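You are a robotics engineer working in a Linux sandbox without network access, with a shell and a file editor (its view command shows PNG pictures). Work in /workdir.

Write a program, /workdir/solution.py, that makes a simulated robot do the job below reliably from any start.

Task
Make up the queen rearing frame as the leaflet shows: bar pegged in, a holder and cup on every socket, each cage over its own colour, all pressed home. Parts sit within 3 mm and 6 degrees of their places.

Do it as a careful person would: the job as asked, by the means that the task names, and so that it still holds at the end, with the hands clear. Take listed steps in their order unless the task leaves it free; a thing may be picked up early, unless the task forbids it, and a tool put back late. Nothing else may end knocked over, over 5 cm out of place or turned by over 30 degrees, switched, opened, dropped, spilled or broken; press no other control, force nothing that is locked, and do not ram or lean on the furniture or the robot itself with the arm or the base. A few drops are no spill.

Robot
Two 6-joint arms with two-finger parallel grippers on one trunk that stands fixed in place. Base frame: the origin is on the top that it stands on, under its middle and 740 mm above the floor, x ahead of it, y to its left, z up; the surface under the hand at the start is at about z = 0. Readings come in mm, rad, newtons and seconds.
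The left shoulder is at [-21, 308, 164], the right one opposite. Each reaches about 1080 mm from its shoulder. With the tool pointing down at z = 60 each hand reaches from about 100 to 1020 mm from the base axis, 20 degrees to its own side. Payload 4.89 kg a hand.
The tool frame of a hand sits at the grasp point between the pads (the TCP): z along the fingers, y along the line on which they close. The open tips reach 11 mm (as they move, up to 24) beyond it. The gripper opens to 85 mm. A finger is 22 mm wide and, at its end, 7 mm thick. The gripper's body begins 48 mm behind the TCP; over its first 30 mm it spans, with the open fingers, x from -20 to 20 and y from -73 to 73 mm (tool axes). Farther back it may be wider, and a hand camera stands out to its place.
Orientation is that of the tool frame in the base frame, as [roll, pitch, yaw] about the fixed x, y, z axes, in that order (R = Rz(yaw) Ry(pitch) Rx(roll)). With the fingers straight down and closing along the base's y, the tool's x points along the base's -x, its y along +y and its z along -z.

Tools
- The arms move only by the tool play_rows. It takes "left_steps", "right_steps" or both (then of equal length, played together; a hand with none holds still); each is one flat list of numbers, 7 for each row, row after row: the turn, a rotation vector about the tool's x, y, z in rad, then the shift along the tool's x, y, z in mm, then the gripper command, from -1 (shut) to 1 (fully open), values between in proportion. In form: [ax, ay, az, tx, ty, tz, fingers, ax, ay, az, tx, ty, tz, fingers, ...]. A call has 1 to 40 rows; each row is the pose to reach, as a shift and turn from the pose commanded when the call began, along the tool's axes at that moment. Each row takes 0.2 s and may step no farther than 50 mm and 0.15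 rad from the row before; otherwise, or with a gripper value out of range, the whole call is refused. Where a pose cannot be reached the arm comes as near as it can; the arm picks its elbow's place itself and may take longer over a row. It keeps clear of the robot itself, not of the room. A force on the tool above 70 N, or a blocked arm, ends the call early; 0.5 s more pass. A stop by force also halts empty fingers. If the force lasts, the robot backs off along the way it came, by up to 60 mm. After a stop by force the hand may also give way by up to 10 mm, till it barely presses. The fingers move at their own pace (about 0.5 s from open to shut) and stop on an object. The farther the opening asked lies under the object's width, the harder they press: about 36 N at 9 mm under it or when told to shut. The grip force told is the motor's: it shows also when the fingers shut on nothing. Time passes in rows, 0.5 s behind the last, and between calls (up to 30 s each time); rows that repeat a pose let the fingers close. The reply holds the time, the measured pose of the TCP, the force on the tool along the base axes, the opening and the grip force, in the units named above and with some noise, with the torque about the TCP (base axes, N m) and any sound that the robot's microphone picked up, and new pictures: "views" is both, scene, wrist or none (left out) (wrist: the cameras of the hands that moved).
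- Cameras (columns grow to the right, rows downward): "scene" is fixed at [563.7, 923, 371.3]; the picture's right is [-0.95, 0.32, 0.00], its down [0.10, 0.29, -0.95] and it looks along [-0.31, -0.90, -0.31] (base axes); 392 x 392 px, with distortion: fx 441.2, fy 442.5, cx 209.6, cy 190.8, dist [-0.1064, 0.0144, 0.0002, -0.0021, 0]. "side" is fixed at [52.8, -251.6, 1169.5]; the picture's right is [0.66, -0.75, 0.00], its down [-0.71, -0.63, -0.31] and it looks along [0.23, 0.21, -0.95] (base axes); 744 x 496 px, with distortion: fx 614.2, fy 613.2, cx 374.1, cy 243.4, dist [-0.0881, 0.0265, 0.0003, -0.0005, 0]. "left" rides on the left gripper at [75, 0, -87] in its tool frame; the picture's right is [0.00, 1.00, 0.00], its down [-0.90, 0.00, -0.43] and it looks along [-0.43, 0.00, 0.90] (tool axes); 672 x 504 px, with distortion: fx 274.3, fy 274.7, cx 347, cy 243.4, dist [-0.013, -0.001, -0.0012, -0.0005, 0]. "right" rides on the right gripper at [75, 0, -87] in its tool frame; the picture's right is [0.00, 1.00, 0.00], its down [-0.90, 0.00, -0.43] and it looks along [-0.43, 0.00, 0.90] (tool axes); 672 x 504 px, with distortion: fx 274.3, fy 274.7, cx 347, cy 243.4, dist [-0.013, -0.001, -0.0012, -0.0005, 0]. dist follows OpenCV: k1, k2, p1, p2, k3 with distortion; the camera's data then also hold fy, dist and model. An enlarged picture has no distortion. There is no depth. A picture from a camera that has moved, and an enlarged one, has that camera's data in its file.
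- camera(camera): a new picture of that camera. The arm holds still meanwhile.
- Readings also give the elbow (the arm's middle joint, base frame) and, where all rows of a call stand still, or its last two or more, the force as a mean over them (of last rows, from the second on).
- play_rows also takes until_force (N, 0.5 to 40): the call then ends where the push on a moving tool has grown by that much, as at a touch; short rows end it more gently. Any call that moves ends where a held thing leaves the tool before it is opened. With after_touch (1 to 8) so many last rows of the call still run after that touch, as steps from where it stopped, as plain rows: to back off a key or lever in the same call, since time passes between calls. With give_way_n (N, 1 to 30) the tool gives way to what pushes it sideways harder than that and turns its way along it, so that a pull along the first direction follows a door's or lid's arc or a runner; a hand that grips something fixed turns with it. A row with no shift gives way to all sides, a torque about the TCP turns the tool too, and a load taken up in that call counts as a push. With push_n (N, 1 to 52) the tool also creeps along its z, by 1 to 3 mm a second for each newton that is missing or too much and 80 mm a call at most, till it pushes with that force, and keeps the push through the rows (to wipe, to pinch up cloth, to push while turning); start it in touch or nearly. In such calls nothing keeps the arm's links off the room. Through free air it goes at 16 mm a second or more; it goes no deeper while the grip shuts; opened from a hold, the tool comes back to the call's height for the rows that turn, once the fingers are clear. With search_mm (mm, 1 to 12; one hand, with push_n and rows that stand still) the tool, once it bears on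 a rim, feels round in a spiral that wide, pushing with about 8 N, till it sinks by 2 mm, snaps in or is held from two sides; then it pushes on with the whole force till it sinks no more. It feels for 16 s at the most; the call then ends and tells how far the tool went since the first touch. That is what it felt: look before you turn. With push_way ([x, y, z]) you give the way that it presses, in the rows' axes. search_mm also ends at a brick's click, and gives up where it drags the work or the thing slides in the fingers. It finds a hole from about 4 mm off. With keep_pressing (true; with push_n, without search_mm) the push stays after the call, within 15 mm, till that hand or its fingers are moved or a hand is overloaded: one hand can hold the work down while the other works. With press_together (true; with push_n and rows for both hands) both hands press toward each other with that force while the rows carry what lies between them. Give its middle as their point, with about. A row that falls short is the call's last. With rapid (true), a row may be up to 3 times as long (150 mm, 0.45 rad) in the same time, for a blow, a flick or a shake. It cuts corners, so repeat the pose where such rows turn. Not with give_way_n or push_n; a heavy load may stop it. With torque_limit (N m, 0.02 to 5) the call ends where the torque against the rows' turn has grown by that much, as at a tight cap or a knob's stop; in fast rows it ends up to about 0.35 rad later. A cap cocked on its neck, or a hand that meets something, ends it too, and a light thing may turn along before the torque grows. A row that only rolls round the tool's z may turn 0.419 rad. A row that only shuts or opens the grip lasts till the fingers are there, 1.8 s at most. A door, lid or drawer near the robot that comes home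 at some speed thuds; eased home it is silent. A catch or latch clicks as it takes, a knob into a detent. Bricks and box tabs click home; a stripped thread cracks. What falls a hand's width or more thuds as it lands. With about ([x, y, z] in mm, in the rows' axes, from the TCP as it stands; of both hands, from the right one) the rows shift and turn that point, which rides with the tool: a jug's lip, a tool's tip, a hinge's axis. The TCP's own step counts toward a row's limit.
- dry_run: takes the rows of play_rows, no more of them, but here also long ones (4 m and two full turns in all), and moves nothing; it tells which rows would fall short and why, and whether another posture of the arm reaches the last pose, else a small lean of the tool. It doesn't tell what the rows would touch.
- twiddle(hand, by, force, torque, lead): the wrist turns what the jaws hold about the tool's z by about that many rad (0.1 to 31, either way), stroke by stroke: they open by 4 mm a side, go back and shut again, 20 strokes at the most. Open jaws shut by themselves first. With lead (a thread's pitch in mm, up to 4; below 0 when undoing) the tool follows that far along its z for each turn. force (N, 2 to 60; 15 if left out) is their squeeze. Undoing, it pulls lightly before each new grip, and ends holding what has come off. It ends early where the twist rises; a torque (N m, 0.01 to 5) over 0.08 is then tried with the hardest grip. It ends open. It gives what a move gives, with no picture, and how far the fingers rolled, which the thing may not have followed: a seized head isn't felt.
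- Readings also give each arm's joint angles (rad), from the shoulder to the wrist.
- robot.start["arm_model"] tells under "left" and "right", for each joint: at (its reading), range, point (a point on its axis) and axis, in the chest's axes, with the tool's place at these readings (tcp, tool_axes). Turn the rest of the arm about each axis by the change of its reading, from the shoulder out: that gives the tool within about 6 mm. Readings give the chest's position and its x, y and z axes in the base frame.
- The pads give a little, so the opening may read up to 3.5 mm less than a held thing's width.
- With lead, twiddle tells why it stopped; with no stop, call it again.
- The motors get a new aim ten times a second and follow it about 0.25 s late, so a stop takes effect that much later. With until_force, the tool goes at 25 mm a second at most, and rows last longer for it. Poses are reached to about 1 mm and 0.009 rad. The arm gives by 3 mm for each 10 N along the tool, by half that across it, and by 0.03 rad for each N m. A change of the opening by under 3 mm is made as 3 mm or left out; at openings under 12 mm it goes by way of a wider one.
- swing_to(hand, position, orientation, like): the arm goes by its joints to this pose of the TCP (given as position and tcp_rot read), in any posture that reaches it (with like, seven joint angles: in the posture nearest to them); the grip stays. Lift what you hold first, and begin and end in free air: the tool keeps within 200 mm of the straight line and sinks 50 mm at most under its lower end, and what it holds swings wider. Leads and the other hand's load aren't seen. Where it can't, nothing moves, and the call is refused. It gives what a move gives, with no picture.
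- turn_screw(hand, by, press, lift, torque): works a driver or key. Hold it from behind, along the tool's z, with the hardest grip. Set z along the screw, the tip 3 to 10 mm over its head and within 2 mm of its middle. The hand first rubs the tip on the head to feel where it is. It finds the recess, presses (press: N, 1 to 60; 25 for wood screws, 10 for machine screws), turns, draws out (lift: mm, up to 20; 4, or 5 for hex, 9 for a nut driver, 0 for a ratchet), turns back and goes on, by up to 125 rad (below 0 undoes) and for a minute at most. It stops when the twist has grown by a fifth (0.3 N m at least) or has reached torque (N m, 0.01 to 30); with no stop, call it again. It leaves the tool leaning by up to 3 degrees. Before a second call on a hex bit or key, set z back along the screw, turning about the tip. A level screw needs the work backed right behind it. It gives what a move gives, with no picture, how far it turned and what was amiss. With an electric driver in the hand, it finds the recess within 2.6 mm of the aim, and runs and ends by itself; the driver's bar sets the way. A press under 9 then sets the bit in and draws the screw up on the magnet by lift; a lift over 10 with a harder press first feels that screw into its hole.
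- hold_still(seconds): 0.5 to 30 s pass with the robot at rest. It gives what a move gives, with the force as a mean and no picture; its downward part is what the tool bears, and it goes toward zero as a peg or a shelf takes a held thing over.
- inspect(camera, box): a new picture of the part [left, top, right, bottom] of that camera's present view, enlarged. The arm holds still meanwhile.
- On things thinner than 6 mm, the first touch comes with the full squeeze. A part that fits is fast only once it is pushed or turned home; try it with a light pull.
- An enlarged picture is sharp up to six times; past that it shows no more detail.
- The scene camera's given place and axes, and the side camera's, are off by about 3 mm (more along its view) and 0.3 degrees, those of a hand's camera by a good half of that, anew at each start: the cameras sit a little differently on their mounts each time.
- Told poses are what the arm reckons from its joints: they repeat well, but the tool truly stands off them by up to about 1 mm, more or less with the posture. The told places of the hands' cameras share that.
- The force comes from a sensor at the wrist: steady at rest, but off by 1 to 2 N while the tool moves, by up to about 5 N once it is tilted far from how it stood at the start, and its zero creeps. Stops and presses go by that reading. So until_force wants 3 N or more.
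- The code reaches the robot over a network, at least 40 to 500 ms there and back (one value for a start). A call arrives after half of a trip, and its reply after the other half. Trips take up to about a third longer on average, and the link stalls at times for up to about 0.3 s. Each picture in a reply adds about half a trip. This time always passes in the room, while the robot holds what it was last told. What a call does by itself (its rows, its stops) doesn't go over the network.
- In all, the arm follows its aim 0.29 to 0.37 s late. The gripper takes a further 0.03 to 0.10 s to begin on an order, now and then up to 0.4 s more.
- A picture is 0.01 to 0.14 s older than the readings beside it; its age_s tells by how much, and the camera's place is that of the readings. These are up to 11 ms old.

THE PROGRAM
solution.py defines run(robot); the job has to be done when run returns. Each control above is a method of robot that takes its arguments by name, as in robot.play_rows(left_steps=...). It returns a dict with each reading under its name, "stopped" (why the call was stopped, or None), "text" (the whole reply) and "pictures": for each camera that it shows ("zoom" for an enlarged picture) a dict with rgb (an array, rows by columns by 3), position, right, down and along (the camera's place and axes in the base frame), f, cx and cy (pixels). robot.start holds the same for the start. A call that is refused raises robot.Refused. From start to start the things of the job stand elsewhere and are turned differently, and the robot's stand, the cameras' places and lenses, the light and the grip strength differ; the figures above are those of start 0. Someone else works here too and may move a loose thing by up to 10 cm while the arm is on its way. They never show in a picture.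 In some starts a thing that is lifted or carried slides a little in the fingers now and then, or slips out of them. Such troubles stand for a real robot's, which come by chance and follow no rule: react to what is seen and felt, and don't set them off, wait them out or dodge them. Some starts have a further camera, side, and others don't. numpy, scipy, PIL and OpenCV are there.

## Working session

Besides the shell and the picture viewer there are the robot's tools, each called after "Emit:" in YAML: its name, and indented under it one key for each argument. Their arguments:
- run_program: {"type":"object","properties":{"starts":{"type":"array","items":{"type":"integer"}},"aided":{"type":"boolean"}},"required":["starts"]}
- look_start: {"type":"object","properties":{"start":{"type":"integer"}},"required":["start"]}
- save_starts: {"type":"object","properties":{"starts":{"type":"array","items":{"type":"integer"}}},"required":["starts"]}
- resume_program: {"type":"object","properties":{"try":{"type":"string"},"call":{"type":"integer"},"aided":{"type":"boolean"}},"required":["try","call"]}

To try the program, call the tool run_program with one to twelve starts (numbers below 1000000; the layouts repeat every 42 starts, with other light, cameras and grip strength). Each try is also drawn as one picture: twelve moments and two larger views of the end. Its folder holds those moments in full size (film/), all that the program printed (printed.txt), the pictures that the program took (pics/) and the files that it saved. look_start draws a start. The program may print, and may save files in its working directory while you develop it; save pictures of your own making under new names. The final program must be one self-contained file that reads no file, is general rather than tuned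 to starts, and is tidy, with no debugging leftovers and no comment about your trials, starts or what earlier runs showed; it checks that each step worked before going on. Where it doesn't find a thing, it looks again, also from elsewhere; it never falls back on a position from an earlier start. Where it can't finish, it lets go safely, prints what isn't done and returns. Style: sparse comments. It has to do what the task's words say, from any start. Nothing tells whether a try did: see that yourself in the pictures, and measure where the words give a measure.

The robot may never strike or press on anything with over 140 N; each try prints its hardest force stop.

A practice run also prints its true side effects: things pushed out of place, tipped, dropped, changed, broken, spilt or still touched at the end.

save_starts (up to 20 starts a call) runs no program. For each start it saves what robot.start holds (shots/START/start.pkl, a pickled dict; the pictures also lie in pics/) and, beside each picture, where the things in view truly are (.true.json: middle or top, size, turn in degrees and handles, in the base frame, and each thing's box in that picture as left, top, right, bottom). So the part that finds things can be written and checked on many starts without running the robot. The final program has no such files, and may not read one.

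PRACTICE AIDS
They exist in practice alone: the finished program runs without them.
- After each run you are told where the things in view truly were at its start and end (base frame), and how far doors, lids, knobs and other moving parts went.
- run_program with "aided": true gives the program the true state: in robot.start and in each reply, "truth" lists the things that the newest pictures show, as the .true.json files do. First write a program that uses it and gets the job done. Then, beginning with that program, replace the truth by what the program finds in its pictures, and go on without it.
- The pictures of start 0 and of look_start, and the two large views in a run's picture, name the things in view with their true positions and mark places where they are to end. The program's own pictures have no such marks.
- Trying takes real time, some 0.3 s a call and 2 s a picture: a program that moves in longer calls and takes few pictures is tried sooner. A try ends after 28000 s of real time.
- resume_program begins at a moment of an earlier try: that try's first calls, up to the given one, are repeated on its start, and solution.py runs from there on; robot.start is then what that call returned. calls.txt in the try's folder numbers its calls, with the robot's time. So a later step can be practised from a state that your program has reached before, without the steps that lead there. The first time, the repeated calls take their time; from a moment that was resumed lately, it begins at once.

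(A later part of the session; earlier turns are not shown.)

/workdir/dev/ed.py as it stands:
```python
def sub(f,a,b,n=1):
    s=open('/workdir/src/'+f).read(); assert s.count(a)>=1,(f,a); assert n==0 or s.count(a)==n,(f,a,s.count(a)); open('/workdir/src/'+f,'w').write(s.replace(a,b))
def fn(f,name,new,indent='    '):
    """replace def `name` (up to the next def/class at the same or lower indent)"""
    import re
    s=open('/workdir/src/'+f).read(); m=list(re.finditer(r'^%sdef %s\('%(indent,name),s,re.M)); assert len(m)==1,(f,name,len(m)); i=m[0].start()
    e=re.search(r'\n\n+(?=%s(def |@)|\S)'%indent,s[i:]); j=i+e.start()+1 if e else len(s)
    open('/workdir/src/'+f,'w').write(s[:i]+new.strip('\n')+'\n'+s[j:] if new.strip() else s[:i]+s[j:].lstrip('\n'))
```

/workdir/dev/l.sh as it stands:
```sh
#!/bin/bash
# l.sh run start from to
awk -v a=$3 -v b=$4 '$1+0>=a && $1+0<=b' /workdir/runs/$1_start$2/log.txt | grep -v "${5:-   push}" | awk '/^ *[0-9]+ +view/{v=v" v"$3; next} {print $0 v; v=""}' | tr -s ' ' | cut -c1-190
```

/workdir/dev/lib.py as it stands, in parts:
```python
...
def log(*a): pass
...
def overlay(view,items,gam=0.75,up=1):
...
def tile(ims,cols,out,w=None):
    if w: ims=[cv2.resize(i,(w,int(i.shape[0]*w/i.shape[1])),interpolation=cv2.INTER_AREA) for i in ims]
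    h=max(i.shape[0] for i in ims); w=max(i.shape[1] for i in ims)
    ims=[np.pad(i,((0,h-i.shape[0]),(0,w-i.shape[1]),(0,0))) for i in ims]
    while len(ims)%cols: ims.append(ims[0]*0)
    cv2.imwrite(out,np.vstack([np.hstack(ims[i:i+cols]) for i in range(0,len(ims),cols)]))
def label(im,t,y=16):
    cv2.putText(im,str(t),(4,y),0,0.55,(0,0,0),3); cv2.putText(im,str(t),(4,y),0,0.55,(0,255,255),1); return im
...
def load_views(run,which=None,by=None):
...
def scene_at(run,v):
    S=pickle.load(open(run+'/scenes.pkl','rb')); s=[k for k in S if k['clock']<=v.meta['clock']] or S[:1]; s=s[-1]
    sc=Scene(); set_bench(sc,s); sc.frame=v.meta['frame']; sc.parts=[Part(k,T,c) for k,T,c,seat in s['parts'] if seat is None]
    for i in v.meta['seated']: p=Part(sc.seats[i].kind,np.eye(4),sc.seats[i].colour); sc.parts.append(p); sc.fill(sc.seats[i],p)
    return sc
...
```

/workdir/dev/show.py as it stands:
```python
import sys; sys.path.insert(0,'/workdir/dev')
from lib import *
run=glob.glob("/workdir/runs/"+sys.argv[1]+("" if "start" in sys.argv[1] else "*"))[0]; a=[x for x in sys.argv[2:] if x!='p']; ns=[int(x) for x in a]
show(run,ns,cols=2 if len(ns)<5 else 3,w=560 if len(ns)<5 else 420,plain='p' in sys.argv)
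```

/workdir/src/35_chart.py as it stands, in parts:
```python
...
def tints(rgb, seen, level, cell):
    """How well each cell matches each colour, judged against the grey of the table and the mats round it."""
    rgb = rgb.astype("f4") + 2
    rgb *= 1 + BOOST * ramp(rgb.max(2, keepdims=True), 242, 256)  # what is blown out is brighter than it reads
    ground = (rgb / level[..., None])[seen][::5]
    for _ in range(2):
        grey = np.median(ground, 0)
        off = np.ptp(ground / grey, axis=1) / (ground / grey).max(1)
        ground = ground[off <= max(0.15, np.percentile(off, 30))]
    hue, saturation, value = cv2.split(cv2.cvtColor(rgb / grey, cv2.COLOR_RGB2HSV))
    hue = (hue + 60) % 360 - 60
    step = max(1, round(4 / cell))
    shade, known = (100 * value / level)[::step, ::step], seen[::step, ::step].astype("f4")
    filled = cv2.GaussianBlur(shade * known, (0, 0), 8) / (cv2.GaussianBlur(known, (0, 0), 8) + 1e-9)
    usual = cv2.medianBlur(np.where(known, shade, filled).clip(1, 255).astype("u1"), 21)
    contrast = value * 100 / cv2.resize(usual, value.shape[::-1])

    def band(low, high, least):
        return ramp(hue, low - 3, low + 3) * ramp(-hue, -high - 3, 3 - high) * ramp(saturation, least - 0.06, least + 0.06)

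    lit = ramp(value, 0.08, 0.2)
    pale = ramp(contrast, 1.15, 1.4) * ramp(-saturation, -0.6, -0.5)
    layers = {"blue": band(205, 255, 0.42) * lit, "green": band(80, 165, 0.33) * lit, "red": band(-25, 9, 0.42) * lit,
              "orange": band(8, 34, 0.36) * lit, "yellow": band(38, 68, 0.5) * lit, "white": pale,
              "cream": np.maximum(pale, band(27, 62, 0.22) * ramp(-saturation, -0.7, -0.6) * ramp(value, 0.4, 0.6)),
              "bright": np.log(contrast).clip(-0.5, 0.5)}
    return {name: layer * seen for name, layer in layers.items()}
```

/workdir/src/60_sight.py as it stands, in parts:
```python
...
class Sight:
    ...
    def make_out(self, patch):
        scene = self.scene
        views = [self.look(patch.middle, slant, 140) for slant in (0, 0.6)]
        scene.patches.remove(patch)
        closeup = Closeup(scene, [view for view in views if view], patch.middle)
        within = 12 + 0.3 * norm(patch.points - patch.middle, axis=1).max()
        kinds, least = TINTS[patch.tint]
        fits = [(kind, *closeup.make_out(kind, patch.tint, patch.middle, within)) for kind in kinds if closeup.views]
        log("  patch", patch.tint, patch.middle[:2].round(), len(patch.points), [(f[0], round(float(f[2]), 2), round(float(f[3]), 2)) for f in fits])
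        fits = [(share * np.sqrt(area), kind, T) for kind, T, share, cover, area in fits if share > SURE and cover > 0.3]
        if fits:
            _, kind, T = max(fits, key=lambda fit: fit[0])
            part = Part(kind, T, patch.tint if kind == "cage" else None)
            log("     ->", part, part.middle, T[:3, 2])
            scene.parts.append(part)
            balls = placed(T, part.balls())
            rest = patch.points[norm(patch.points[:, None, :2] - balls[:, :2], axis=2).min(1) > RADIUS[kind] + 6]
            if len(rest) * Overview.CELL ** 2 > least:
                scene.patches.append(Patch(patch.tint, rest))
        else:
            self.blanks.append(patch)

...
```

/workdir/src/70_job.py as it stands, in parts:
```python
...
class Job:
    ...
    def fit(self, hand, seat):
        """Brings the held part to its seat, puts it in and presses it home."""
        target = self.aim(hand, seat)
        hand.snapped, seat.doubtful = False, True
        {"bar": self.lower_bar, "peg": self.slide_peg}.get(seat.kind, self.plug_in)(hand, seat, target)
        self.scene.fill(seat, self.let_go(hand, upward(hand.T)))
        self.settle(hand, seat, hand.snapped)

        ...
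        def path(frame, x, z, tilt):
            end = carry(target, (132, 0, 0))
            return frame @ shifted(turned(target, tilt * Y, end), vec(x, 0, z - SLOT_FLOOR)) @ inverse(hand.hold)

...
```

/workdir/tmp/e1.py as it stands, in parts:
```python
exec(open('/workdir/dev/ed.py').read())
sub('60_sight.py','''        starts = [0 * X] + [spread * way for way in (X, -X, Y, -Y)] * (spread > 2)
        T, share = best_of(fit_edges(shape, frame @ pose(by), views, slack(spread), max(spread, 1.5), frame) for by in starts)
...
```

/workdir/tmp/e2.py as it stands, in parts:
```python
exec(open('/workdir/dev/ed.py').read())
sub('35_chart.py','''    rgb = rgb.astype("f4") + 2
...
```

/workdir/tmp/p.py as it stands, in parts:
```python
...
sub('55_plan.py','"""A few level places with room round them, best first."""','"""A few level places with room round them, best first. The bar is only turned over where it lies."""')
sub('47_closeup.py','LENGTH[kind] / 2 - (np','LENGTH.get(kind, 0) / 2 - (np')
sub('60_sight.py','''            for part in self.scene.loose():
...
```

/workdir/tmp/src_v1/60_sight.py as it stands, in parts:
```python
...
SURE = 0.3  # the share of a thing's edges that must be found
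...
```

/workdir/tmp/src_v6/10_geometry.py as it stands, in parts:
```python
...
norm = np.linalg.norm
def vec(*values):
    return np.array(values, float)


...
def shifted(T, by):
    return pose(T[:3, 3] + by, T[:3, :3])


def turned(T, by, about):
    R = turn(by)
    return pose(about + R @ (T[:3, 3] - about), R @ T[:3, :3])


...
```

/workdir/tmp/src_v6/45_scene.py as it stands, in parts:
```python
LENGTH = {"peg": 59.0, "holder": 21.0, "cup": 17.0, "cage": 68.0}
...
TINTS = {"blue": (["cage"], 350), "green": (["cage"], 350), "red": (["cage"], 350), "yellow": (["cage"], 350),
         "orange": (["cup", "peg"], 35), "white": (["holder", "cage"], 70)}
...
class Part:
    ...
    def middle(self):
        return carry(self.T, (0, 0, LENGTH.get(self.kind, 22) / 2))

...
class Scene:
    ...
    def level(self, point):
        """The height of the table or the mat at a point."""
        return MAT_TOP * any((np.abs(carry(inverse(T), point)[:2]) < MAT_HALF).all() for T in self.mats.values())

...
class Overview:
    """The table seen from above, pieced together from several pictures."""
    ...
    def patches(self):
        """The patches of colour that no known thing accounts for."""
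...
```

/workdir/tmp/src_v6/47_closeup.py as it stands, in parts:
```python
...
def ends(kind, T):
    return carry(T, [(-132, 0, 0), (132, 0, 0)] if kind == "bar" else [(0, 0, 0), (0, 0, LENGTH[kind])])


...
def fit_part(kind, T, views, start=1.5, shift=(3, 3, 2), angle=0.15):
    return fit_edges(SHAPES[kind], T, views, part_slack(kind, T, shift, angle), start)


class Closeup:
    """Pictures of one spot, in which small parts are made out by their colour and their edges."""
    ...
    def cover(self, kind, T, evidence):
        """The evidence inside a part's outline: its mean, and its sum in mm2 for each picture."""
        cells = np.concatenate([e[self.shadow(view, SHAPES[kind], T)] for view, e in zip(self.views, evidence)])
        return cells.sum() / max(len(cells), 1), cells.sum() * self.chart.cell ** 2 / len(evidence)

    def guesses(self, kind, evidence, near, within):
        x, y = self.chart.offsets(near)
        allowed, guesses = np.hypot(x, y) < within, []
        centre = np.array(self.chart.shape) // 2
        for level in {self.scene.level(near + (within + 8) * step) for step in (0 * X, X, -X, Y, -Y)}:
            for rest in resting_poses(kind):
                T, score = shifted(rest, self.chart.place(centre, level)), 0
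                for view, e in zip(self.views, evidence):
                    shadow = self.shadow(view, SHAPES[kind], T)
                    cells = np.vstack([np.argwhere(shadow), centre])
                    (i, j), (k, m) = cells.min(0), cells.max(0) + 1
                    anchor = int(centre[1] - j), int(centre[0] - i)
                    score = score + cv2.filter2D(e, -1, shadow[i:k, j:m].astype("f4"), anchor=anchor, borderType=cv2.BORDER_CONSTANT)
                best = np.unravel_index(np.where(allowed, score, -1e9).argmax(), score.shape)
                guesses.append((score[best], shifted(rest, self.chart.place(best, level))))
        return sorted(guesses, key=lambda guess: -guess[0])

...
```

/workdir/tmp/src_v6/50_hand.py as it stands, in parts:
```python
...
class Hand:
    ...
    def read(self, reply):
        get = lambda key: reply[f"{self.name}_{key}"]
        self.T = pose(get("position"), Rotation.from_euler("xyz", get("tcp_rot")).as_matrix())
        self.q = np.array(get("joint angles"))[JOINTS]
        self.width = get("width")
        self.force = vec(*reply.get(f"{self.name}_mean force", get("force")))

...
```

```bash
cd /workdir && sed -i 's/1 + BOOST \* ramp/1 + 0.3 * ramp/' src/35_chart.py && cat > tmp/t63.py <<'E'
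import sys,time,re; sys.path.insert(0,'/workdir/dev')
from lib import *
run='/workdir/runs/048_start71'
for ns in ([114,115],[120,121]):
    V=load_views(run,ns); sc=scene_at(run,V[0]); sc.parts=[p for p in sc.parts if p.kind!='holder' or p.seat]
    print([(p.tint,p.middle.round(),len(p.points)) for p in Overview(sc,V).patches()])
for ns,p in (([122,123],(385,248,14)),([124,125],(386,114,14))):
    V=load_views(run,ns); sc=scene_at(run,V[0]); sc.parts=[p for p in sc.parts if p.kind!='holder' or p.seat]
    print(Closeup(sc,V,vec(*p)).make_out('holder','white',vec(*p),15)[1:])
rows=[]
for f in sorted(glob.glob('runs/0[34]*/log.txt')):
    for l in open(f):
        if ' patch ' in l:
            fits=eval(l[l.index('[(') if '[(' in l else l.rindex('['):])
            if fits:
                k=max(fits,key=lambda f:f[1]); rows.append((k[0],k[1],k[2],f.split('/')[1],l[:5]))
import collections
print(len(rows))
for r in rows:
    if r[1]>0.15 and (r[1]<0.5 or r[2]<0.42): print(r)
E
python3 tmp/t63.py
```

```text
[('white', array([358., -47.,  14.]), 112), ('white', array([385., 118.,  14.]), 107)]
[('white', array([385., 248.,  14.]), 149), ('white', array([386., 114.,  14.]), 97)]
(np.float64(0.8344629556325781), np.float32(0.6630583), np.float32(242.53677))
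(np.float64(0.8361523380045024), np.float32(0.7084268), np.float32(261.90894))
1389
('cup', 0.84, 0.39, '030_start14', ' 280 ')
('cage', 0.49, 0.89, '030_start20', ' 289 ')
('cage', 0.23, 0.34, '030_start3', ' 248 ')
('peg', 0.37, 0.12, '030_start33', ' 159 ')
('peg', 0.36, 0.74, '030_start40', ' 168 ')
('cage', 0.49, 0.75, '030_start40', '1809 ')
('peg', 0.26, 0.0, '030_start40', '2263 ')
('holder', 0.16, 0.25, '030_start6', ' 326 ')
('cup', 0.19, 0.29, '030_start6', ' 333 ')
('holder', 0.35, 0.61, '030_start6', ' 414 ')
('holder', 0.24, 0.63, '030_start6', ' 420 ')
('peg', 0.26, 0.0, '030_start8', '2285 ')
('holder', 0.75, 0.38, '031_start19', ' 218 ')
('cage', 0.46, 0.67, '031_start24', '1946 ')
('cage', 0.47, 0.68, '031_start24', '2022 ')
('peg', 0.49, 0.83, '031_start31', ' 136 ')
('peg', 0.4, 0.79, '031_start5', ' 487 ')
('peg', 0.38, 0.86, '031_start5', ' 500 ')
('peg', 0.46, 0.85, '031_start9', ' 193 ')
('cage', 0.41, 0.92, '032_start23', ' 223 ')
('cup', 0.84, 0.38, '032_start25', ' 237 ')
('cage', 0.45, 0.93, '032_start4', ' 300 ')
('cage', 0.43, 0.95, '041_start29', ' 250 ')
('holder', 0.32, 0.3, '041_start30', ' 309 ')
('peg', 0.39, 0.81, '041_start32', ' 160 ')
('cage', 0.45, 0.74, '041_start32', ' 303 ')
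('peg', 0.38, 0.63, '041_start32', ' 513 ')
('peg', 0.36, 0.61, '041_start32', ' 524 ')
('peg', 0.42, 0.6, '041_start32', ' 535 ')
('peg', 0.36, 0.6, '041_start32', ' 546 ')
('peg', 0.4, 0.68, '041_start32', ' 556 ')
('peg', 0.42, 0.65, '041_start32', ' 567 ')
('peg', 0.41, 0.63, '041_start32', ' 577 ')
('peg', 0.38, 0.64, '041_start32', ' 587 ')
('peg', 0.38, 0.53, '041_start32', ' 598 ')
('cup', 0.35, 0.02, '041_start36', ' 199 ')
('holder', 0.37, 0.07, '041_start37', ' 308 ')
('holder', 0.53, 0.28, '041_start39', ' 222 ')
('cup', 0.17, 0.27, '045_start29', ' 533 ')
('cup', 0.17, 0.39, '045_start29', ' 540 ')
('cup', 0.25, 0.36, '045_start29', ' 547 ')
('cup', 0.3, 0.26, '045_start29', ' 554 ')
('cup', 0.26, 0.41, '045_start29', ' 561 ')
('holder', 0.25, 0.66, '045_start29', ' 568 ')
('holder', 0.2, 0.68, '045_start29', ' 641 ')
('cup', 0.24, 0.34, '045_start29', ' 676 ')
('cup', 0.25, 0.5, '045_start29', ' 682 ')
('cup', 0.3, 0.48, '045_start29', ' 688 ')
('cup', 0.28, 0.46, '045_start29', ' 695 ')
('cup', 0.31, 0.52, '045_start29', ' 701 ')
('peg', 0.45, 0.77, '047_start29', ' 687 ')
('cage', 0.4, 0.9, '048_start42', '1777 ')
('cage', 0.43, 0.94, '048_start45', ' 399 ')
('cage', 0.39, 0.4, '048_start54', ' 258 ')
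('holder', 0.83, 0.31, '048_start71', ' 843 ')
('holder', 0.84, 0.2, '048_start71', ' 851 ')
('cage', 0.27, 0.25, '048_start71', '1251 ')
('holder', 0.86, 0.32, '048_start71', '1265 ')
('peg', 0.4, 0.82, '048_start74', ' 150 ')
('cage', 0.27, 0.06, '048_start74', ' 237 ')
('holder', 0.37, 0.59, '048_start74', ' 936 ')
('cup', 0.28, 0.61, '048_start74', '1330 ')
('cup', 0.38, 0.8, '048_start74', '1666 ')
```

```bash
cd /workdir && dev/l.sh 048 74 900 1010 'follow|grip' | cut -c1-200; echo; dev/l.sh 048 74 1300 1345 'follow|grip'| cut -c1-200; echo; dev/l.sh 048 74 1630 1760 'grip'| cut -c1-200; grep -A2 '^ 258' runs/048_start54/log.txt | grep -v view
```

```text
 900 push 5.30 [-0.4 0.5 -0. ] 16.10 SNAP
 901 push 3.20 [-0.5 0.3 -0.2] 16.10 SNAP
 903 push 1.80 [-0.3 -0.2 0.3] 16.10 SNAP
 905 push 1.70 [-1.2 -0.3 5.4] 16.10 SNAP
 921 patch white [547. 360.] 107 [('holder', 0.0, 0.0), ('cage', 0.0, 0.0)] v124 v125 v126 v127
 929 patch white [500. 276.] 39 [('holder', 0.0, 0.0), ('cage', 0.0, 0.0)] v128 v129
 936 patch white [435. 252.] 127 [('holder', 0.37, 0.59), ('cage', 0.0, 0.0)] v130 v131
 936 -> holder [435.1 251.5 10. ] [-0.3 0.9 -0.3]
 945 patch white [264. 267.] 122 [('holder', 0.0, 0.0), ('cage', 0.0, 0.0)] v132 v133
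 954 patch white [228. 225.] 86 [('holder', 0.0, 0.0), ('cage', 0.0, 0.0)] v134 v135
 961 patch white [427. 194.] 54 [('holder', 0.04, 0.21), ('cage', 0.0, 0.0)] v136 v137
 967 patch white [503. 207.] 155 [('holder', 0.0, 0.0), ('cage', 0.0, 0.0)] v138 v139
 974 patch white [505. 115.] 48 [('holder', 0.0, 0.0), ('cage', 0.0, 0.0)] v140 v141
 974 SEAT the holder on yellow 2 MB 267 cpu 143
 974 direct 10.48
 974 direct inf
 974 pick holder [435.1 251.5 10. ] [-0.3 0.9 -0.3] left tool [ 0.3 -0.8 -0.5] hold [-0.8 -0. -0.6] [ 6.7 -0. 30.4] open 9.00 short 2.00
 988 follow [ 0.1 -0.3 0. ] 0.90 0.44 v142
 988 SETBACK the holder is not where it was
 998 patch white [434. 252.] 113 [('holder', 0.91, 0.88), ('cage', 0.0, 0.0)] v143 v144 v145 v146
 998 -> holder [435.3 251.1 8.2] [-0.3 0.9 0. ]
 998 SEAT the holder on yellow 3 MB 267 cpu 147
 998 direct 6.45
 998 direct inf
 998 pick holder [435.3 251.1 8.2] [-0.3 0.9 0. ] left tool [ 0.3 -0.7 -0.6] hold [-0.6 -0. -0.8] [ 2.4 0. 31.9] open 9.00 short 2.00
1009 follow [-0.2 -0.3 0.1] 0.30 0.82 v147

1304 follow [0. 0.1 0.1] 0.50 0.80 v171
1310 follow [-0.2 0. 0.1] 0.30 0.81 v172
1318 grip [ 0.3 -0. 0.1] 11.50 [-0.1 -0.4 0.7]
1322 SETBACK the cup is not in the fingers
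1330 patch orange [ 323. -128.] 100 [('cup', 0.28, 0.61), ('peg', 0.0, 0.0)] v173 v174 v175 v176
1339 patch red [474. 15.] 518 [('cage', 0.74, 0.94)] v177 v178
1339 -> red cage [473.3 28.7 12. ] [-0.2 1. -0. ]
1339 SEAT the cup on green 2 MB 267 cpu 179
1339 direct 1.09
1339 pick cup [ 372. -290.7 16.4] [0. 0. 1.] right tool [-0. -0. -1.] hold [-0. -0. -1.] [-0. 0. 33.5] open 9.00 short 0.00

1634 survey: frame [344.9 154.5 0. ] 0.63
1648 frame [ 0.6 -0.4 -0.2] -0.18 0.74 v221 v222
1648 mat [378.7 435.2 0. ] -0.11 0.62
1648 mat [ 378.4 -174.8 -0. ] 0.20 0.59
1666 patch orange [ 324. -129.] 115 [('cup', 0.38, 0.8), ('peg', 0.19, 0.01)] v223 v224
1666 -> cup [ 323.6 -125.8 15.8] [ 0.9 -0.4 0.1]
1672 short [ 140.7 -299.1 204.7] [ 0.5 -0.7 2.4 1.3 1.8 2.5] [ 106.8 -328.8 244.3] [ 1. -0.8 2.3 1.1 2.1 2.3] 2 v225
1672 look failed the right arm did not arrive: it fell short
1673 short [ 161.3 -312.5 204.7] [ 0.2 -0.7 2.4 1.3 1.8 2.6] [ 108.5 -327.8 240.6] [ 0.9 -0.8 2.3 1.2 2.1 2.3] 2
1673 look failed the right arm did not arrive: it fell short
1673 no look at [ 117.2 -357.3 14. ]
1673 patch white [ 117. -357.] 53 [('holder', 0.0, 0.0), ('cage', 0.0, 0.0)]
1673 direct inf
1673 staging 15.96
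1673 pick cup [ 323.6 -125.8 15.8] [ 0.9 -0.4 0.1] right tool [-0.2 0.1 -1. ] hold [ 1. 0. -0.3] [-7.7 -0. 26.1] open 9.00 short 0.00
1714 follow [-3.2 0.4 0.1] 4.60 0.49 v226
1720 follow [-0.7 1.2 0. ] 1.50 0.47 v227
1720 SETBACK the cup lies a little differently
1723 SEAT the cup on white 3 MB 267 cpu 272
1723 direct inf
1723 staging 15.87
1723 pick cup [ 319.8 -124. 15.9] [ 0.9 -0.5 0.1] right tool [ 0. -0. -1.] hold [ 1. -0. -0.] [-17. 0. 23.] open 9.00 short 0.00
1755 follow [ 1.8 -1.6 0.1] 1.30 0.53 v228
1755 SETBACK the cup lies a little differently
1755 SEAT the cup on white 4 MB 267 cpu 325
1755 direct inf
1755 staging 16.05
1755 pick cup [ 321.5 -125.7 16. ] [ 0.9 -0.5 0. ] right tool [ 0. -0. -1.] hold [ 1. -0. -0.] [-14. 0. 23.] open 9.00 short 0.00
 258   patch blue [ 405. -140.] 789 [('cage', 0.39, 0.4)]
 258      -> blue cage [ 424.3 -151.3   19.9] [-0.9  0.3  0. ]
```

```bash
cd /workdir && dev/l.sh 048 74 1755 2000 'grip|push'| cut -c1-200; python3 dev/show.py 048_start74 130 131 175 176 223 227 p
```

```text
1755 follow [ 1.8 -1.6 0.1] 1.30 0.53 v228
1755 SETBACK the cup lies a little differently
1755 SEAT the cup on white 4 MB 267 cpu 325
1755 direct inf
1755 staging 16.05
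1755 pick cup [ 321.5 -125.7 16. ] [ 0.9 -0.5 0. ] right tool [ 0. -0. -1.] hold [ 1. -0. -0.] [-14. 0. 23.] open 9.00 short 0.00
1786 follow [0.1 0.3 0.1] 0.50 0.58 v229
1792 follow [-0.6 0.2 0.1] 0.80 0.52 v230
1799 grip [-0.2 -0. 0.2] 11.20 [ 0. -0.5 3.8]
1801 staging to [281.4 29.5 29.1] [ 0. -0. -1.]
1807 push 12.10 [0. 0. 0.] 11.20 
1809 push 10.10 [0.4 0.4 0. ] 11.20 
1810 push 7.90 [ 0.8 0.3 -0.1] 11.20 
1812 push 5.90 [ 1. -0.1 0. ] 11.20 
1813 push 3.80 [ 0.8 -0.4 0.2] 11.20 
1815 push 1.80 [ 0.8 -0.2 -0.2] 11.20 
1817 push -0.40 [ 0.5 -0.6 -0.3] 11.20 
1829 patch orange [281. 29.] 88 [('cup', 0.76, 0.71), ('peg', 0.0, 0.0)] v231 v232 v233 v234
1829 -> cup [280.8 29.8 6.5] [ 0.9 -0.5 -0. ]
1829 SEAT the cup on white 5 MB 267 cpu 378
1829 direct 10.81
1829 pick cup [280.8 29.8 6.5] [ 0.9 -0.5 -0. ] left tool [-0.8 0.4 -0.5] hold [-0.5 -0. -0.9] [-1.1 0. 32.1] open 9.00 short 2.00
1844 follow [ 1.2 0.4 -0.1] 0.60 0.82 v235
1849 follow [ 0.2 -0. -0.1] 0.10 0.81 v236
1855 grip [-0.1 -0. 0. ] 11.20 [ 1.8 2.1 -1.7]
1862 in hand [0. 0. 0.4] -0.60 0.88 v237
1862 frame [-0.1 0. -0.3] 0.25 0.82 v238
1869 in hand [ 0. -0.2 0.1] -0.20 0.83 v239
1869 frame [0.4 0. 0.1] 0.10 0.76
1875 push 7.40 [0. 0. 0.] 11.20 
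1877 push 4.60 [ 0.6 -0.3 -0.3] 11.20 
1878 push 1.80 [ 0.3 -0.6 -0. ] 11.20 
1880 push 0.00 [ 0.4 -0.1 -0.2] 11.20 
1880 plug [0.4 0.4 1.5] -0.20
1887 frame [-0.2 -0.2 -0.1] -0.04 0.72 v240
1887 stands [ 0. -0.2 0.5] [ 0.3 0.3 -0. ] 0.87
1893 push 11.90 [0. 0. 0.] 0.00 
1895 push 8.20 [ 0.1 -0.2 -0. ] 0.00 
1897 push 4.40 [ 0.6 0. -0.3] 0.00 
1898 push 3.10 [-1.2 0.6 6.2] 0.00 
1900 push 2.80 [-2.5 1.4 14.1] 0.00 
1901 push 2.50 [-3.7 0.5 23.5] 0.00 
1903 push 2.30 [-3.7 2.3 33.3] 0.00 
1905 push 2.10 [-3.7 1.3 42.8] 0.00 
1906 push 2.10 [-4.4 1.7 48.1] 0.00 
1908 PRESS cup -0.90 48.10 
1909 SEAT the cage on blue 1 MB 267 cpu 383
1909 direct 2.90
1909 pick blue cage [ 481.8 -164.7 19.8] [ 0. -1. -0.] right tool [-0. 0.6 -0.8] hold [ 0.8 0. -0.6] [-36. 0. 48.] open 9.00 short 0
1925 follow [0.9 0. 0.3] 0.20 0.76 v241
1930 follow [ 0.1 -0.5 -0.2] 0.00 0.65 v242
1939 grip [-0.2 0. -0.3] 23.10 [-1.8 -0.6 1.1]
1946 in hand [ 0. -0.1 0.4] 0.20 0.70 v243
1946 frame [-0.9 -0.4 -0.1] -0.08 0.81 v244
1954 in hand [-0.2 0.2 -0.5] -0.00 0.73 v245
1954 frame wide 2.50 0.58 [0.8 0.7 0.1] 0.76
1954 frame [0.8 0.7 0.1] 0.02 0.76
1969 push 6.70 [0.2 0.6 0.2] 23.10 
1970 push 3.00 [ 0.2 -0.1 0.4] 23.10 
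1972 push 2.70 [-0.3 -0.8 6.2] 23.10 
1974 push 2.60 [-0.1 0.2 9.1] 23.10 
1975 plug [ 1. -0.1 2.1] 9.13
1984 frame [-0.4 -0.4 -0.5] -0.07 0.77 v246
1984 stands [0.6 0.5 2.7] [ 0. -0.2 -0. ] 0.73
1990 push 11.90 [0. 0. 0.] 0.00 
1992 push 8.20 [ 0.2 -0.1 0.2] 0.00 
1994 push 4.90 [ 0.4 -0.3 1.8] 0.00 
1995 push 4.50 [-0.5 -0.6 9.2] 0.00 
1997 push 4.30 [-1.1 -0.8 16.9] 0.00 
1998 push 3.40 [-1.7 -1.7 23.6] 0.00 SNAP
2000 PRESS cage 0.40 23.60 snap
```

View /workdir/tmp/a.png

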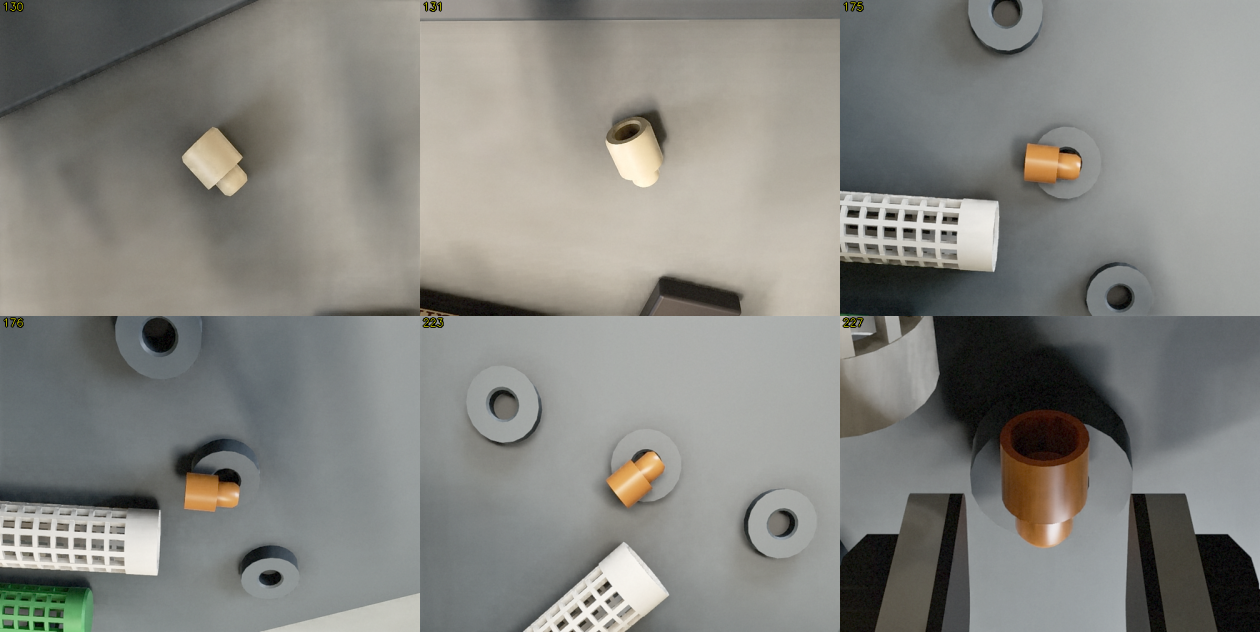

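```bash
cd /workdir && cat > tmp/e3.py <<'E'
exec(open('/workdir/dev/ed.py').read())
sub('47_closeup.py','''    def guesses(self, kind, evidence, near, within):''','''    def guesses(self, kind, evidence, near, within, rise):''')
sub('47_closeup.py','''        for level in {self.scene.level(near + (within + 8) * step) for step in''','''        for level in {rise + self.scene.level(near + (within + 8) * step) for step in''')
fn('47_closeup.py','make_out','''    def make_out(self, kind, tint, near, within, rise):
        """The likeliest pose of such a part near this point and rise over the ground, with the share of its edges found and its cover."""
        evidence = self.evidence(kind, tint)
        guesses, starts = self.guesses(kind, evidence, near, within + rise / 2, rise), []
        for score, T in guesses:
            if score > 0.6 * guesses[0][0] > 0 and len(starts) < 10 and all(
                    norm(ends(kind, T) - ends(kind, S), axis=1).max() > 5 for S in starts):
                starts.append(T)
        best = None, 0.0, 0.0, 0.0
        for _ in range(2):
            fits = [fit_part(kind, T, self.views, 2.0) for T in starts]
            fits = [best] + [(T, share, *self.cover(kind, T, evidence)) for T, share in fits]
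            T, share, *_ = best = max(fits, key=lambda fit: fit[1] * np.sqrt(max(fit[3], 0)))
            if not 0.2 < share < 0.6:
                break
            middle = ends(kind, T).mean(0)
            starts = [turned(shifted(T, by * Z), lean * np.cross(T[:3, 2], Z) / LENGTH[kind], middle) for by in (-2, 2) for lean in (-6, 0, 6)]
        return best
''')
sub('60_sight.py','''        fits = [(kind, *closeup.make_out(kind, patch.tint, patch.middle, within)) for kind in kinds if closeup.views]
        log("  patch", patch.tint, patch.middle[:2].round(), len(patch.points), [(f[0], round(float(f[2]), 2), round(float(f[3]), 2)) for f in fits])
        fits = [(share * np.sqrt(area), kind, T) for kind, T, share, cover, area in fits if share > SURE and cover > 0.3]
''','''        fits = []
        for rise in (0, 6, 12, 19, 26) if closeup.views else ():
            fits += [(kind, *closeup.make_out(kind, patch.tint, patch.middle, within, rise)) for kind in kinds]
            if not 0.05 < max(fit[2] for fit in fits) < 0.55:
                break
        log("  patch", patch.tint, patch.middle[:2].round(), len(patch.points), [(f[0], round(float(f[2]), 2), round(float(f[3]), 2)) for f in fits])
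        fits = [(share * np.sqrt(area), kind, T) for kind, T, share, cover, area in fits if share > SURE and cover > (0.1 if share > 0.6 else 0.3)]
''')
E
python3 tmp/e3.py; cat > tmp/t64.py <<'E'
import sys,time,re; sys.path.insert(0,'/workdir/dev')
from lib import *
for run in sorted(glob.glob('/workdir/runs/'+sys.argv[1])):
    L=open(run+'/log.txt').read().split('\n')
    for i,l in enumerate(L):
        if ' patch ' in l and '[(' in l:
            fits=eval(l[l.index('[('):]); k=max(fits,key=lambda f:f[1])
            if not 0.05<k[1]<0.55 or 'view' not in L[i-1] or 'view' not in L[i-2]: continue
            ns=[int(L[j].split()[2]) for j in (i-2,i-1)]; V=load_views(run,ns)
            if len(V)<2: continue
            tint=l.split()[2]; p=vec(*map(float,re.search(r'\[([^\]]*)\]',l).group(1).split()),14)
            sc=scene_at(run,V[0]); sc.parts=[q for q in sc.parts if q.seat or q.kind=='bar' or norm(q.middle[:2]-p[:2])>(25 if q.kind in TINTS[tint][0] and q.colour in (None,tint) else 0)]
            C=Closeup(sc,V,p); t=time.time(); out=[]
            for rise in (0,6,12,19,26):
                f=max([(kind,*C.make_out(kind,tint,p,18,rise)) for kind in TINTS[tint][0]],key=lambda f:f[2]); out.append(f)
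                if not 0.05<max(o[2] for o in out)<0.55: break
            print(run[14:],ns[0],k,'->',[(o[0],round(float(o[2]),2),round(float(o[3]),2),o[1] is not None and round(float(ends(o[0],o[1]).mean(0)[2]))) for o in out],round(time.time()-t),flush=True)
E
(timeout 550 python3 tmp/t64.py '048_*' > tmp/o1.txt 2>&1 & timeout 550 python3 tmp/t64.py '04[157]_*' > tmp/o2.txt 2>&1; wait); cat tmp/o1.txt tmp/o2.txt
```

```text
048_start42 193 ('cage', 0.4, 0.9) -> [('cage', 0.73, 0.95, 12)] 1
048_start44 38 ('peg', 0.54, 0.83) -> [('peg', 0.63, 0.81, 11)] 2
048_start45 68 ('cage', 0.09, 0.19) -> [('cage', 0.08, 0.55, 17), ('cage', 0.14, 0.53, 24), ('cage', 0.13, 0.5, 25), ('holder', 0.1, 0.68, 29), ('holder', 0.1, 0.66, 37)] 10
048_start45 94 ('cage', 0.43, 0.94) -> [('cage', 0.71, 0.96, 20)] 2
048_start45 102 ('cage', 0.51, 0.9) -> [('cage', 0.51, 0.9, 20), ('cage', 0.51, 0.9, 20), ('cage', 0.51, 0.9, 20), ('cage', 0.17, 0.57, 30), ('cage', 0.19, 0.25, 38)] 10
048_start54 68 ('cage', 0.39, 0.4) -> [('cage', 0.36, 0.3, 20), ('cage', 0.33, 0.38, 23), ('cage', 0.23, 0.39, 29), ('cage', 0.26, 0.39, 39), ('cage', 0.3, 0.33, 45)] 7
048_start71 184 ('cage', 0.27, 0.25) -> [('cage', 0.42, 0.27, 19), ('cage', 0.18, 0.19, 25), ('cage', 0.15, 0.14, 31), ('cage', 0.0, 0.0, False), ('cage', 0.0, 0.0, False)] 4
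048_start71 233 ('cage', 0.54, 0.9) -> [('cage', 0.65, 0.4, 20)] 1
048_start74 38 ('peg', 0.4, 0.82) -> [('peg', 0.74, 0.94, 7)] 2
048_start74 56 ('cage', 0.27, 0.06) -> [('cage', 0.0, 0.0, False)] 1
048_start74 130 ('holder', 0.37, 0.59) -> [('holder', 0.85, 0.69, 8)] 1
048_start74 175 ('cup', 0.28, 0.61) -> [('cup', 0.27, 0.76, 16), ('cup', 0.64, 0.93, 21)] 2
048_start74 223 ('cup', 0.38, 0.8) -> [('cup', 0.81, 0.97, 21)] 1
048_start75 68 ('holder', 0.07, 0.23) -> [('cage', 0.13, 0.61, 20), ('cage', 0.12, 0.57, 24), ('cage', 0.13, 0.57, 24), ('holder', 0.1, 0.72, 30), ('holder', 0.11, 0.71, 35)] 9
048_start75 70 ('holder', 0.09, 0.12) -> [('holder', 0.0, 0.0, False)] 2
048_start75 106 ('holder', 0.08, 0.03) -> [('holder', 0.02, 0.12, 8)] 2
048_start79 220 ('holder', 0.13, 0.01) -> [('holder', 0.13, 0.0, 10), ('holder', 0.28, 0.0, 14), ('holder', 0.18, 0.0, 18), ('holder', 0.12, 0.01, 27), ('holder', 0.0, 0.0, False)] 6
041_start29 56 ('cage', 0.43, 0.95) -> [('cage', 0.56, 0.96, 20)] 1
041_start30 64 ('holder', 0.32, 0.3) -> [('holder', 0.0, 0.0, False)] 1
041_start32 38 ('peg', 0.39, 0.81) -> [('peg', 0.69, 0.95, 6)] 2
041_start32 68 ('cage', 0.45, 0.74) -> [('cage', 0.75, 0.79, 20)] 1
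041_start32 94 ('peg', 0.38, 0.63) -> [('peg', 0.63, 0.75, 7)] 2
041_start32 98 ('peg', 0.36, 0.61) -> [('peg', 0.51, 0.76, 8), ('peg', 0.42, 0.67, 10), ('peg', 0.37, 0.5, 13), ('cup', 0.4, 0.58, 19), ('cup', 0.39, 0.45, 30)] 9
041_start32 102 ('peg', 0.42, 0.6) -> [('peg', 0.47, 0.73, 9), ('peg', 0.47, 0.69, 9), ('cup', 0.41, 0.78, 18), ('cup', 0.39, 0.58, 19), ('cup', 0.38, 0.41, 28)] 9
041_start32 106 ('peg', 0.36, 0.6) -> [('cup', 0.43, 0.78, 18), ('peg', 0.43, 0.67, 8), ('cup', 0.4, 0.82, 17), ('peg', 0.27, 0.33, 22), ('cup', 0.18, 0.4, 32)] 9
041_start32 110 ('peg', 0.4, 0.68) -> [('peg', 0.64, 0.77, 7)] 2
041_start32 114 ('peg', 0.42, 0.65) -> [('peg', 0.6, 0.76, 7)] 2
041_start32 118 ('peg', 0.41, 0.63) -> [('peg', 0.52, 0.74, 9), ('peg', 0.44, 0.72, 10), ('peg', 0.35, 0.59, 12), ('cup', 0.39, 0.54, 22), ('cup', 0.37, 0.39, 31)] 9
041_start32 122 ('peg', 0.38, 0.64) -> [('peg', 0.43, 0.68, 8), ('peg', 0.45, 0.68, 8), ('cup', 0.36, 0.85, 17), ('cup', 0.39, 0.57, 19), ('cup', 0.19, 0.42, 32)] 9
041_start32 126 ('peg', 0.38, 0.53) -> [('peg', 0.5, 0.76, 8), ('peg', 0.47, 0.7, 9), ('peg', 0.37, 0.5, 13), ('cup', 0.38, 0.58, 21), ('cup', 0.26, 0.29, 32)] 9
041_start36 44 ('cup', 0.35, 0.02) -> [('cup', 0.29, 0.02, 15), ('cup', 0.3, 0.04, 19), ('cup', 0.13, 0.03, 28), ('cup', 0.13, 0.02, 35), ('cup', 0.0, 0.0, False)] 4
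041_start37 68 ('holder', 0.37, 0.07) -> [('holder', 0.0, 0.0, False)] 2
041_start39 54 ('holder', 0.53, 0.28) -> [('holder', 0.0, 0.0, False)] 2
045_start29 26 ('cup', 0.17, 0.27) -> [('peg', 0.26, 0.27, 9), ('peg', 0.18, 0.19, 17), ('peg', 0.18, 0.2, 19), ('cup', 0.2, 0.44, 28), ('cup', 0.29, 0.23, 29)] 8
045_start29 28 ('cup', 0.17, 0.39) -> [('cup', 0.16, 0.21, 15), ('cup', 0.16, 0.21, 20), ('cup', 0.25, 0.27, 28), ('cup', 0.37, 0.35, 24), ('cup', 0.28, 0.19, 37)] 9
045_start29 30 ('cup', 0.25, 0.36) -> [('cup', 0.39, 0.49, 15), ('cup', 0.39, 0.57, 19), ('cup', 0.36, 0.52, 24), ('cup', 0.26, 0.38, 32), ('cup', 0.18, 0.19, 40)] 6
045_start29 32 ('cup', 0.3, 0.26) -> [('cup', 0.49, 0.51, 15), ('cup', 0.42, 0.6, 19), ('cup', 0.48, 0.5, 24), ('cup', 0.25, 0.39, 31), ('cup', 0.14, 0.15, 40)] 6
045_start29 34 ('cup', 0.26, 0.41) -> [('cup', 0.28, 0.5, 15), ('cup', 0.29, 0.51, 20), ('cup', 0.43, 0.49, 23), ('cup', 0.42, 0.28, 33), ('cup', 0.18, 0.19, 40)] 6
045_start29 36 ('holder', 0.25, 0.66) -> [('holder', 0.19, 0.74, 17), ('holder', 0.18, 0.7, 23), ('holder', 0.17, 0.65, 30), ('holder', 0.17, 0.6, 35), ('holder', 0.19, 0.53, 42)] 7
045_start29 46 ('holder', 0.2, 0.68) -> [('holder', 0.18, 0.77, 17), ('holder', 0.19, 0.77, 22), ('holder', 0.17, 0.67, 29), ('holder', 0.15, 0.49, 33), ('holder', 0.09, 0.24, 41)] 7
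045_start29 52 ('cup', 0.24, 0.34) -> [('cup', 0.25, 0.69, 12), ('cup', 0.25, 0.56, 16), ('cup', 0.33, 0.6, 16), ('cup', 0.35, 0.56, 23), ('cup', 0.29, 0.44, 30)] 7
045_start29 54 ('cup', 0.25, 0.5) -> [('cup', 0.26, 0.64, 14), ('cup', 0.38, 0.6, 17), ('cup', 0.37, 0.61, 17), ('cup', 0.27, 0.56, 23), ('cup', 0.23, 0.4, 29)] 8
045_start29 56 ('cup', 0.3, 0.48) -> [('cup', 0.28, 0.51, 14), ('cup', 0.29, 0.5, 16), ('cup', 0.3, 0.5, 14), ('cup', 0.28, 0.42, 26), ('cup', 0.2, 0.3, 31)] 7
045_start29 58 ('cup', 0.28, 0.46) -> [('cup', 0.32, 0.48, 16), ('cup', 0.35, 0.47, 16), ('cup', 0.25, 0.44, 22), ('cup', 0.21, 0.27, 31), ('cup', 0.09, 0.0, 42)] 4
045_start29 60 ('cup', 0.31, 0.52) -> [('cup', 0.31, 0.57, 13), ('cup', 0.38, 0.52, 16), ('cup', 0.25, 0.41, 24), ('cup', 0.18, 0.26, 32), ('cup', 0.0, 0.0, False)] 4
047_start29 38 ('peg', 0.45, 0.77) -> [('peg', 0.62, 0.89, 11)] 2
```

```bash
cd /workdir && cat > tmp/e4.py <<'E'
exec(open('/workdir/dev/ed.py').read())
sub('60_sight.py','''            fits += [(kind, *closeup.make_out(kind, patch.tint, patch.middle, within, rise)) for kind in kinds]
''','''            found = [(kind, *closeup.make_out(kind, patch.tint, patch.middle, within, rise)) for kind in kinds]
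            fits += [fit for fit in found if rise == 0 or fit[2] > 0.5]
''')
E
python3 tmp/e4.py; python3 - <<'E'
import sys; sys.path.insert(0,'/workdir/dev')
from lib import *
ims=[label(overlay(v,[],0.6),v.number) for r,ns in(('048_start54',[68,69]),('048_start71',[184,185]),('041_start39',[54,55])) for v in load_views('/workdir/runs/'+r,ns)]
tile(ims,3,'/workdir/tmp/a.png',420)
E
dev/l.sh 048 71 1200 1275 | cut -c1-200; grep -B6 -A8 '^ 222' runs/041_start39/log.txt | grep -v view
```

```text
1224 survey: frame [ 319.6 -121.3 0. ] 0.67
1233 frame [ 0.3 0.3 -0.2] -0.01 0.74 v182 v183
1233 mat [328.7 184.8 -0. ] -0.09 0.61
1233 mat [ 329.3 -424.2 -0. ] -0.17 0.55
1251 patch green [ 222. -485.] 309 [('cage', 0.27, 0.25)] v184 v185
1265 patch white [385. 114.] 112 [('holder', 0.86, 0.32), ('cage', 0.0, 0.0)] v186 v187
1265 -> holder [387.6 113.8 16.5] [-1. -0. -0.]
1265 direct 6.31
1265 pick holder [387.6 113.8 16.5] [-1. -0. -0.] left tool [ 0.8 0. -0.6] hold [-0.6 -0. -0.8] [ 2.4 0. 31.9] open 9.00 short 2.00
 208      -> holder [166.8 319.6   8.4] [-0.9  0.5  0. ]
 216   patch red [480.  40.] 775 [('cage', 0.63, 0.93)]
 216      -> red cage [478.9  41.5  12.1] [ 0.9  0.4 -0. ]
 222   patch white [325. -44.] 46 [('holder', 0.53, 0.28), ('cage', 0.0, 0.0)]
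 229   patch yellow [343. -69.] 649 [('cage', 0.75, 0.7)]
 229      -> yellow cage [340.  -67.2  19.9] [ 0.3 -0.9  0. ]
 243   patch orange [ 370. -108.] 59 [('cup', 0.83, 0.64), ('peg', 0.0, 0.0)]
 243      -> cup [ 368.9 -107.4   16.1] [0. 0. 1.]
```

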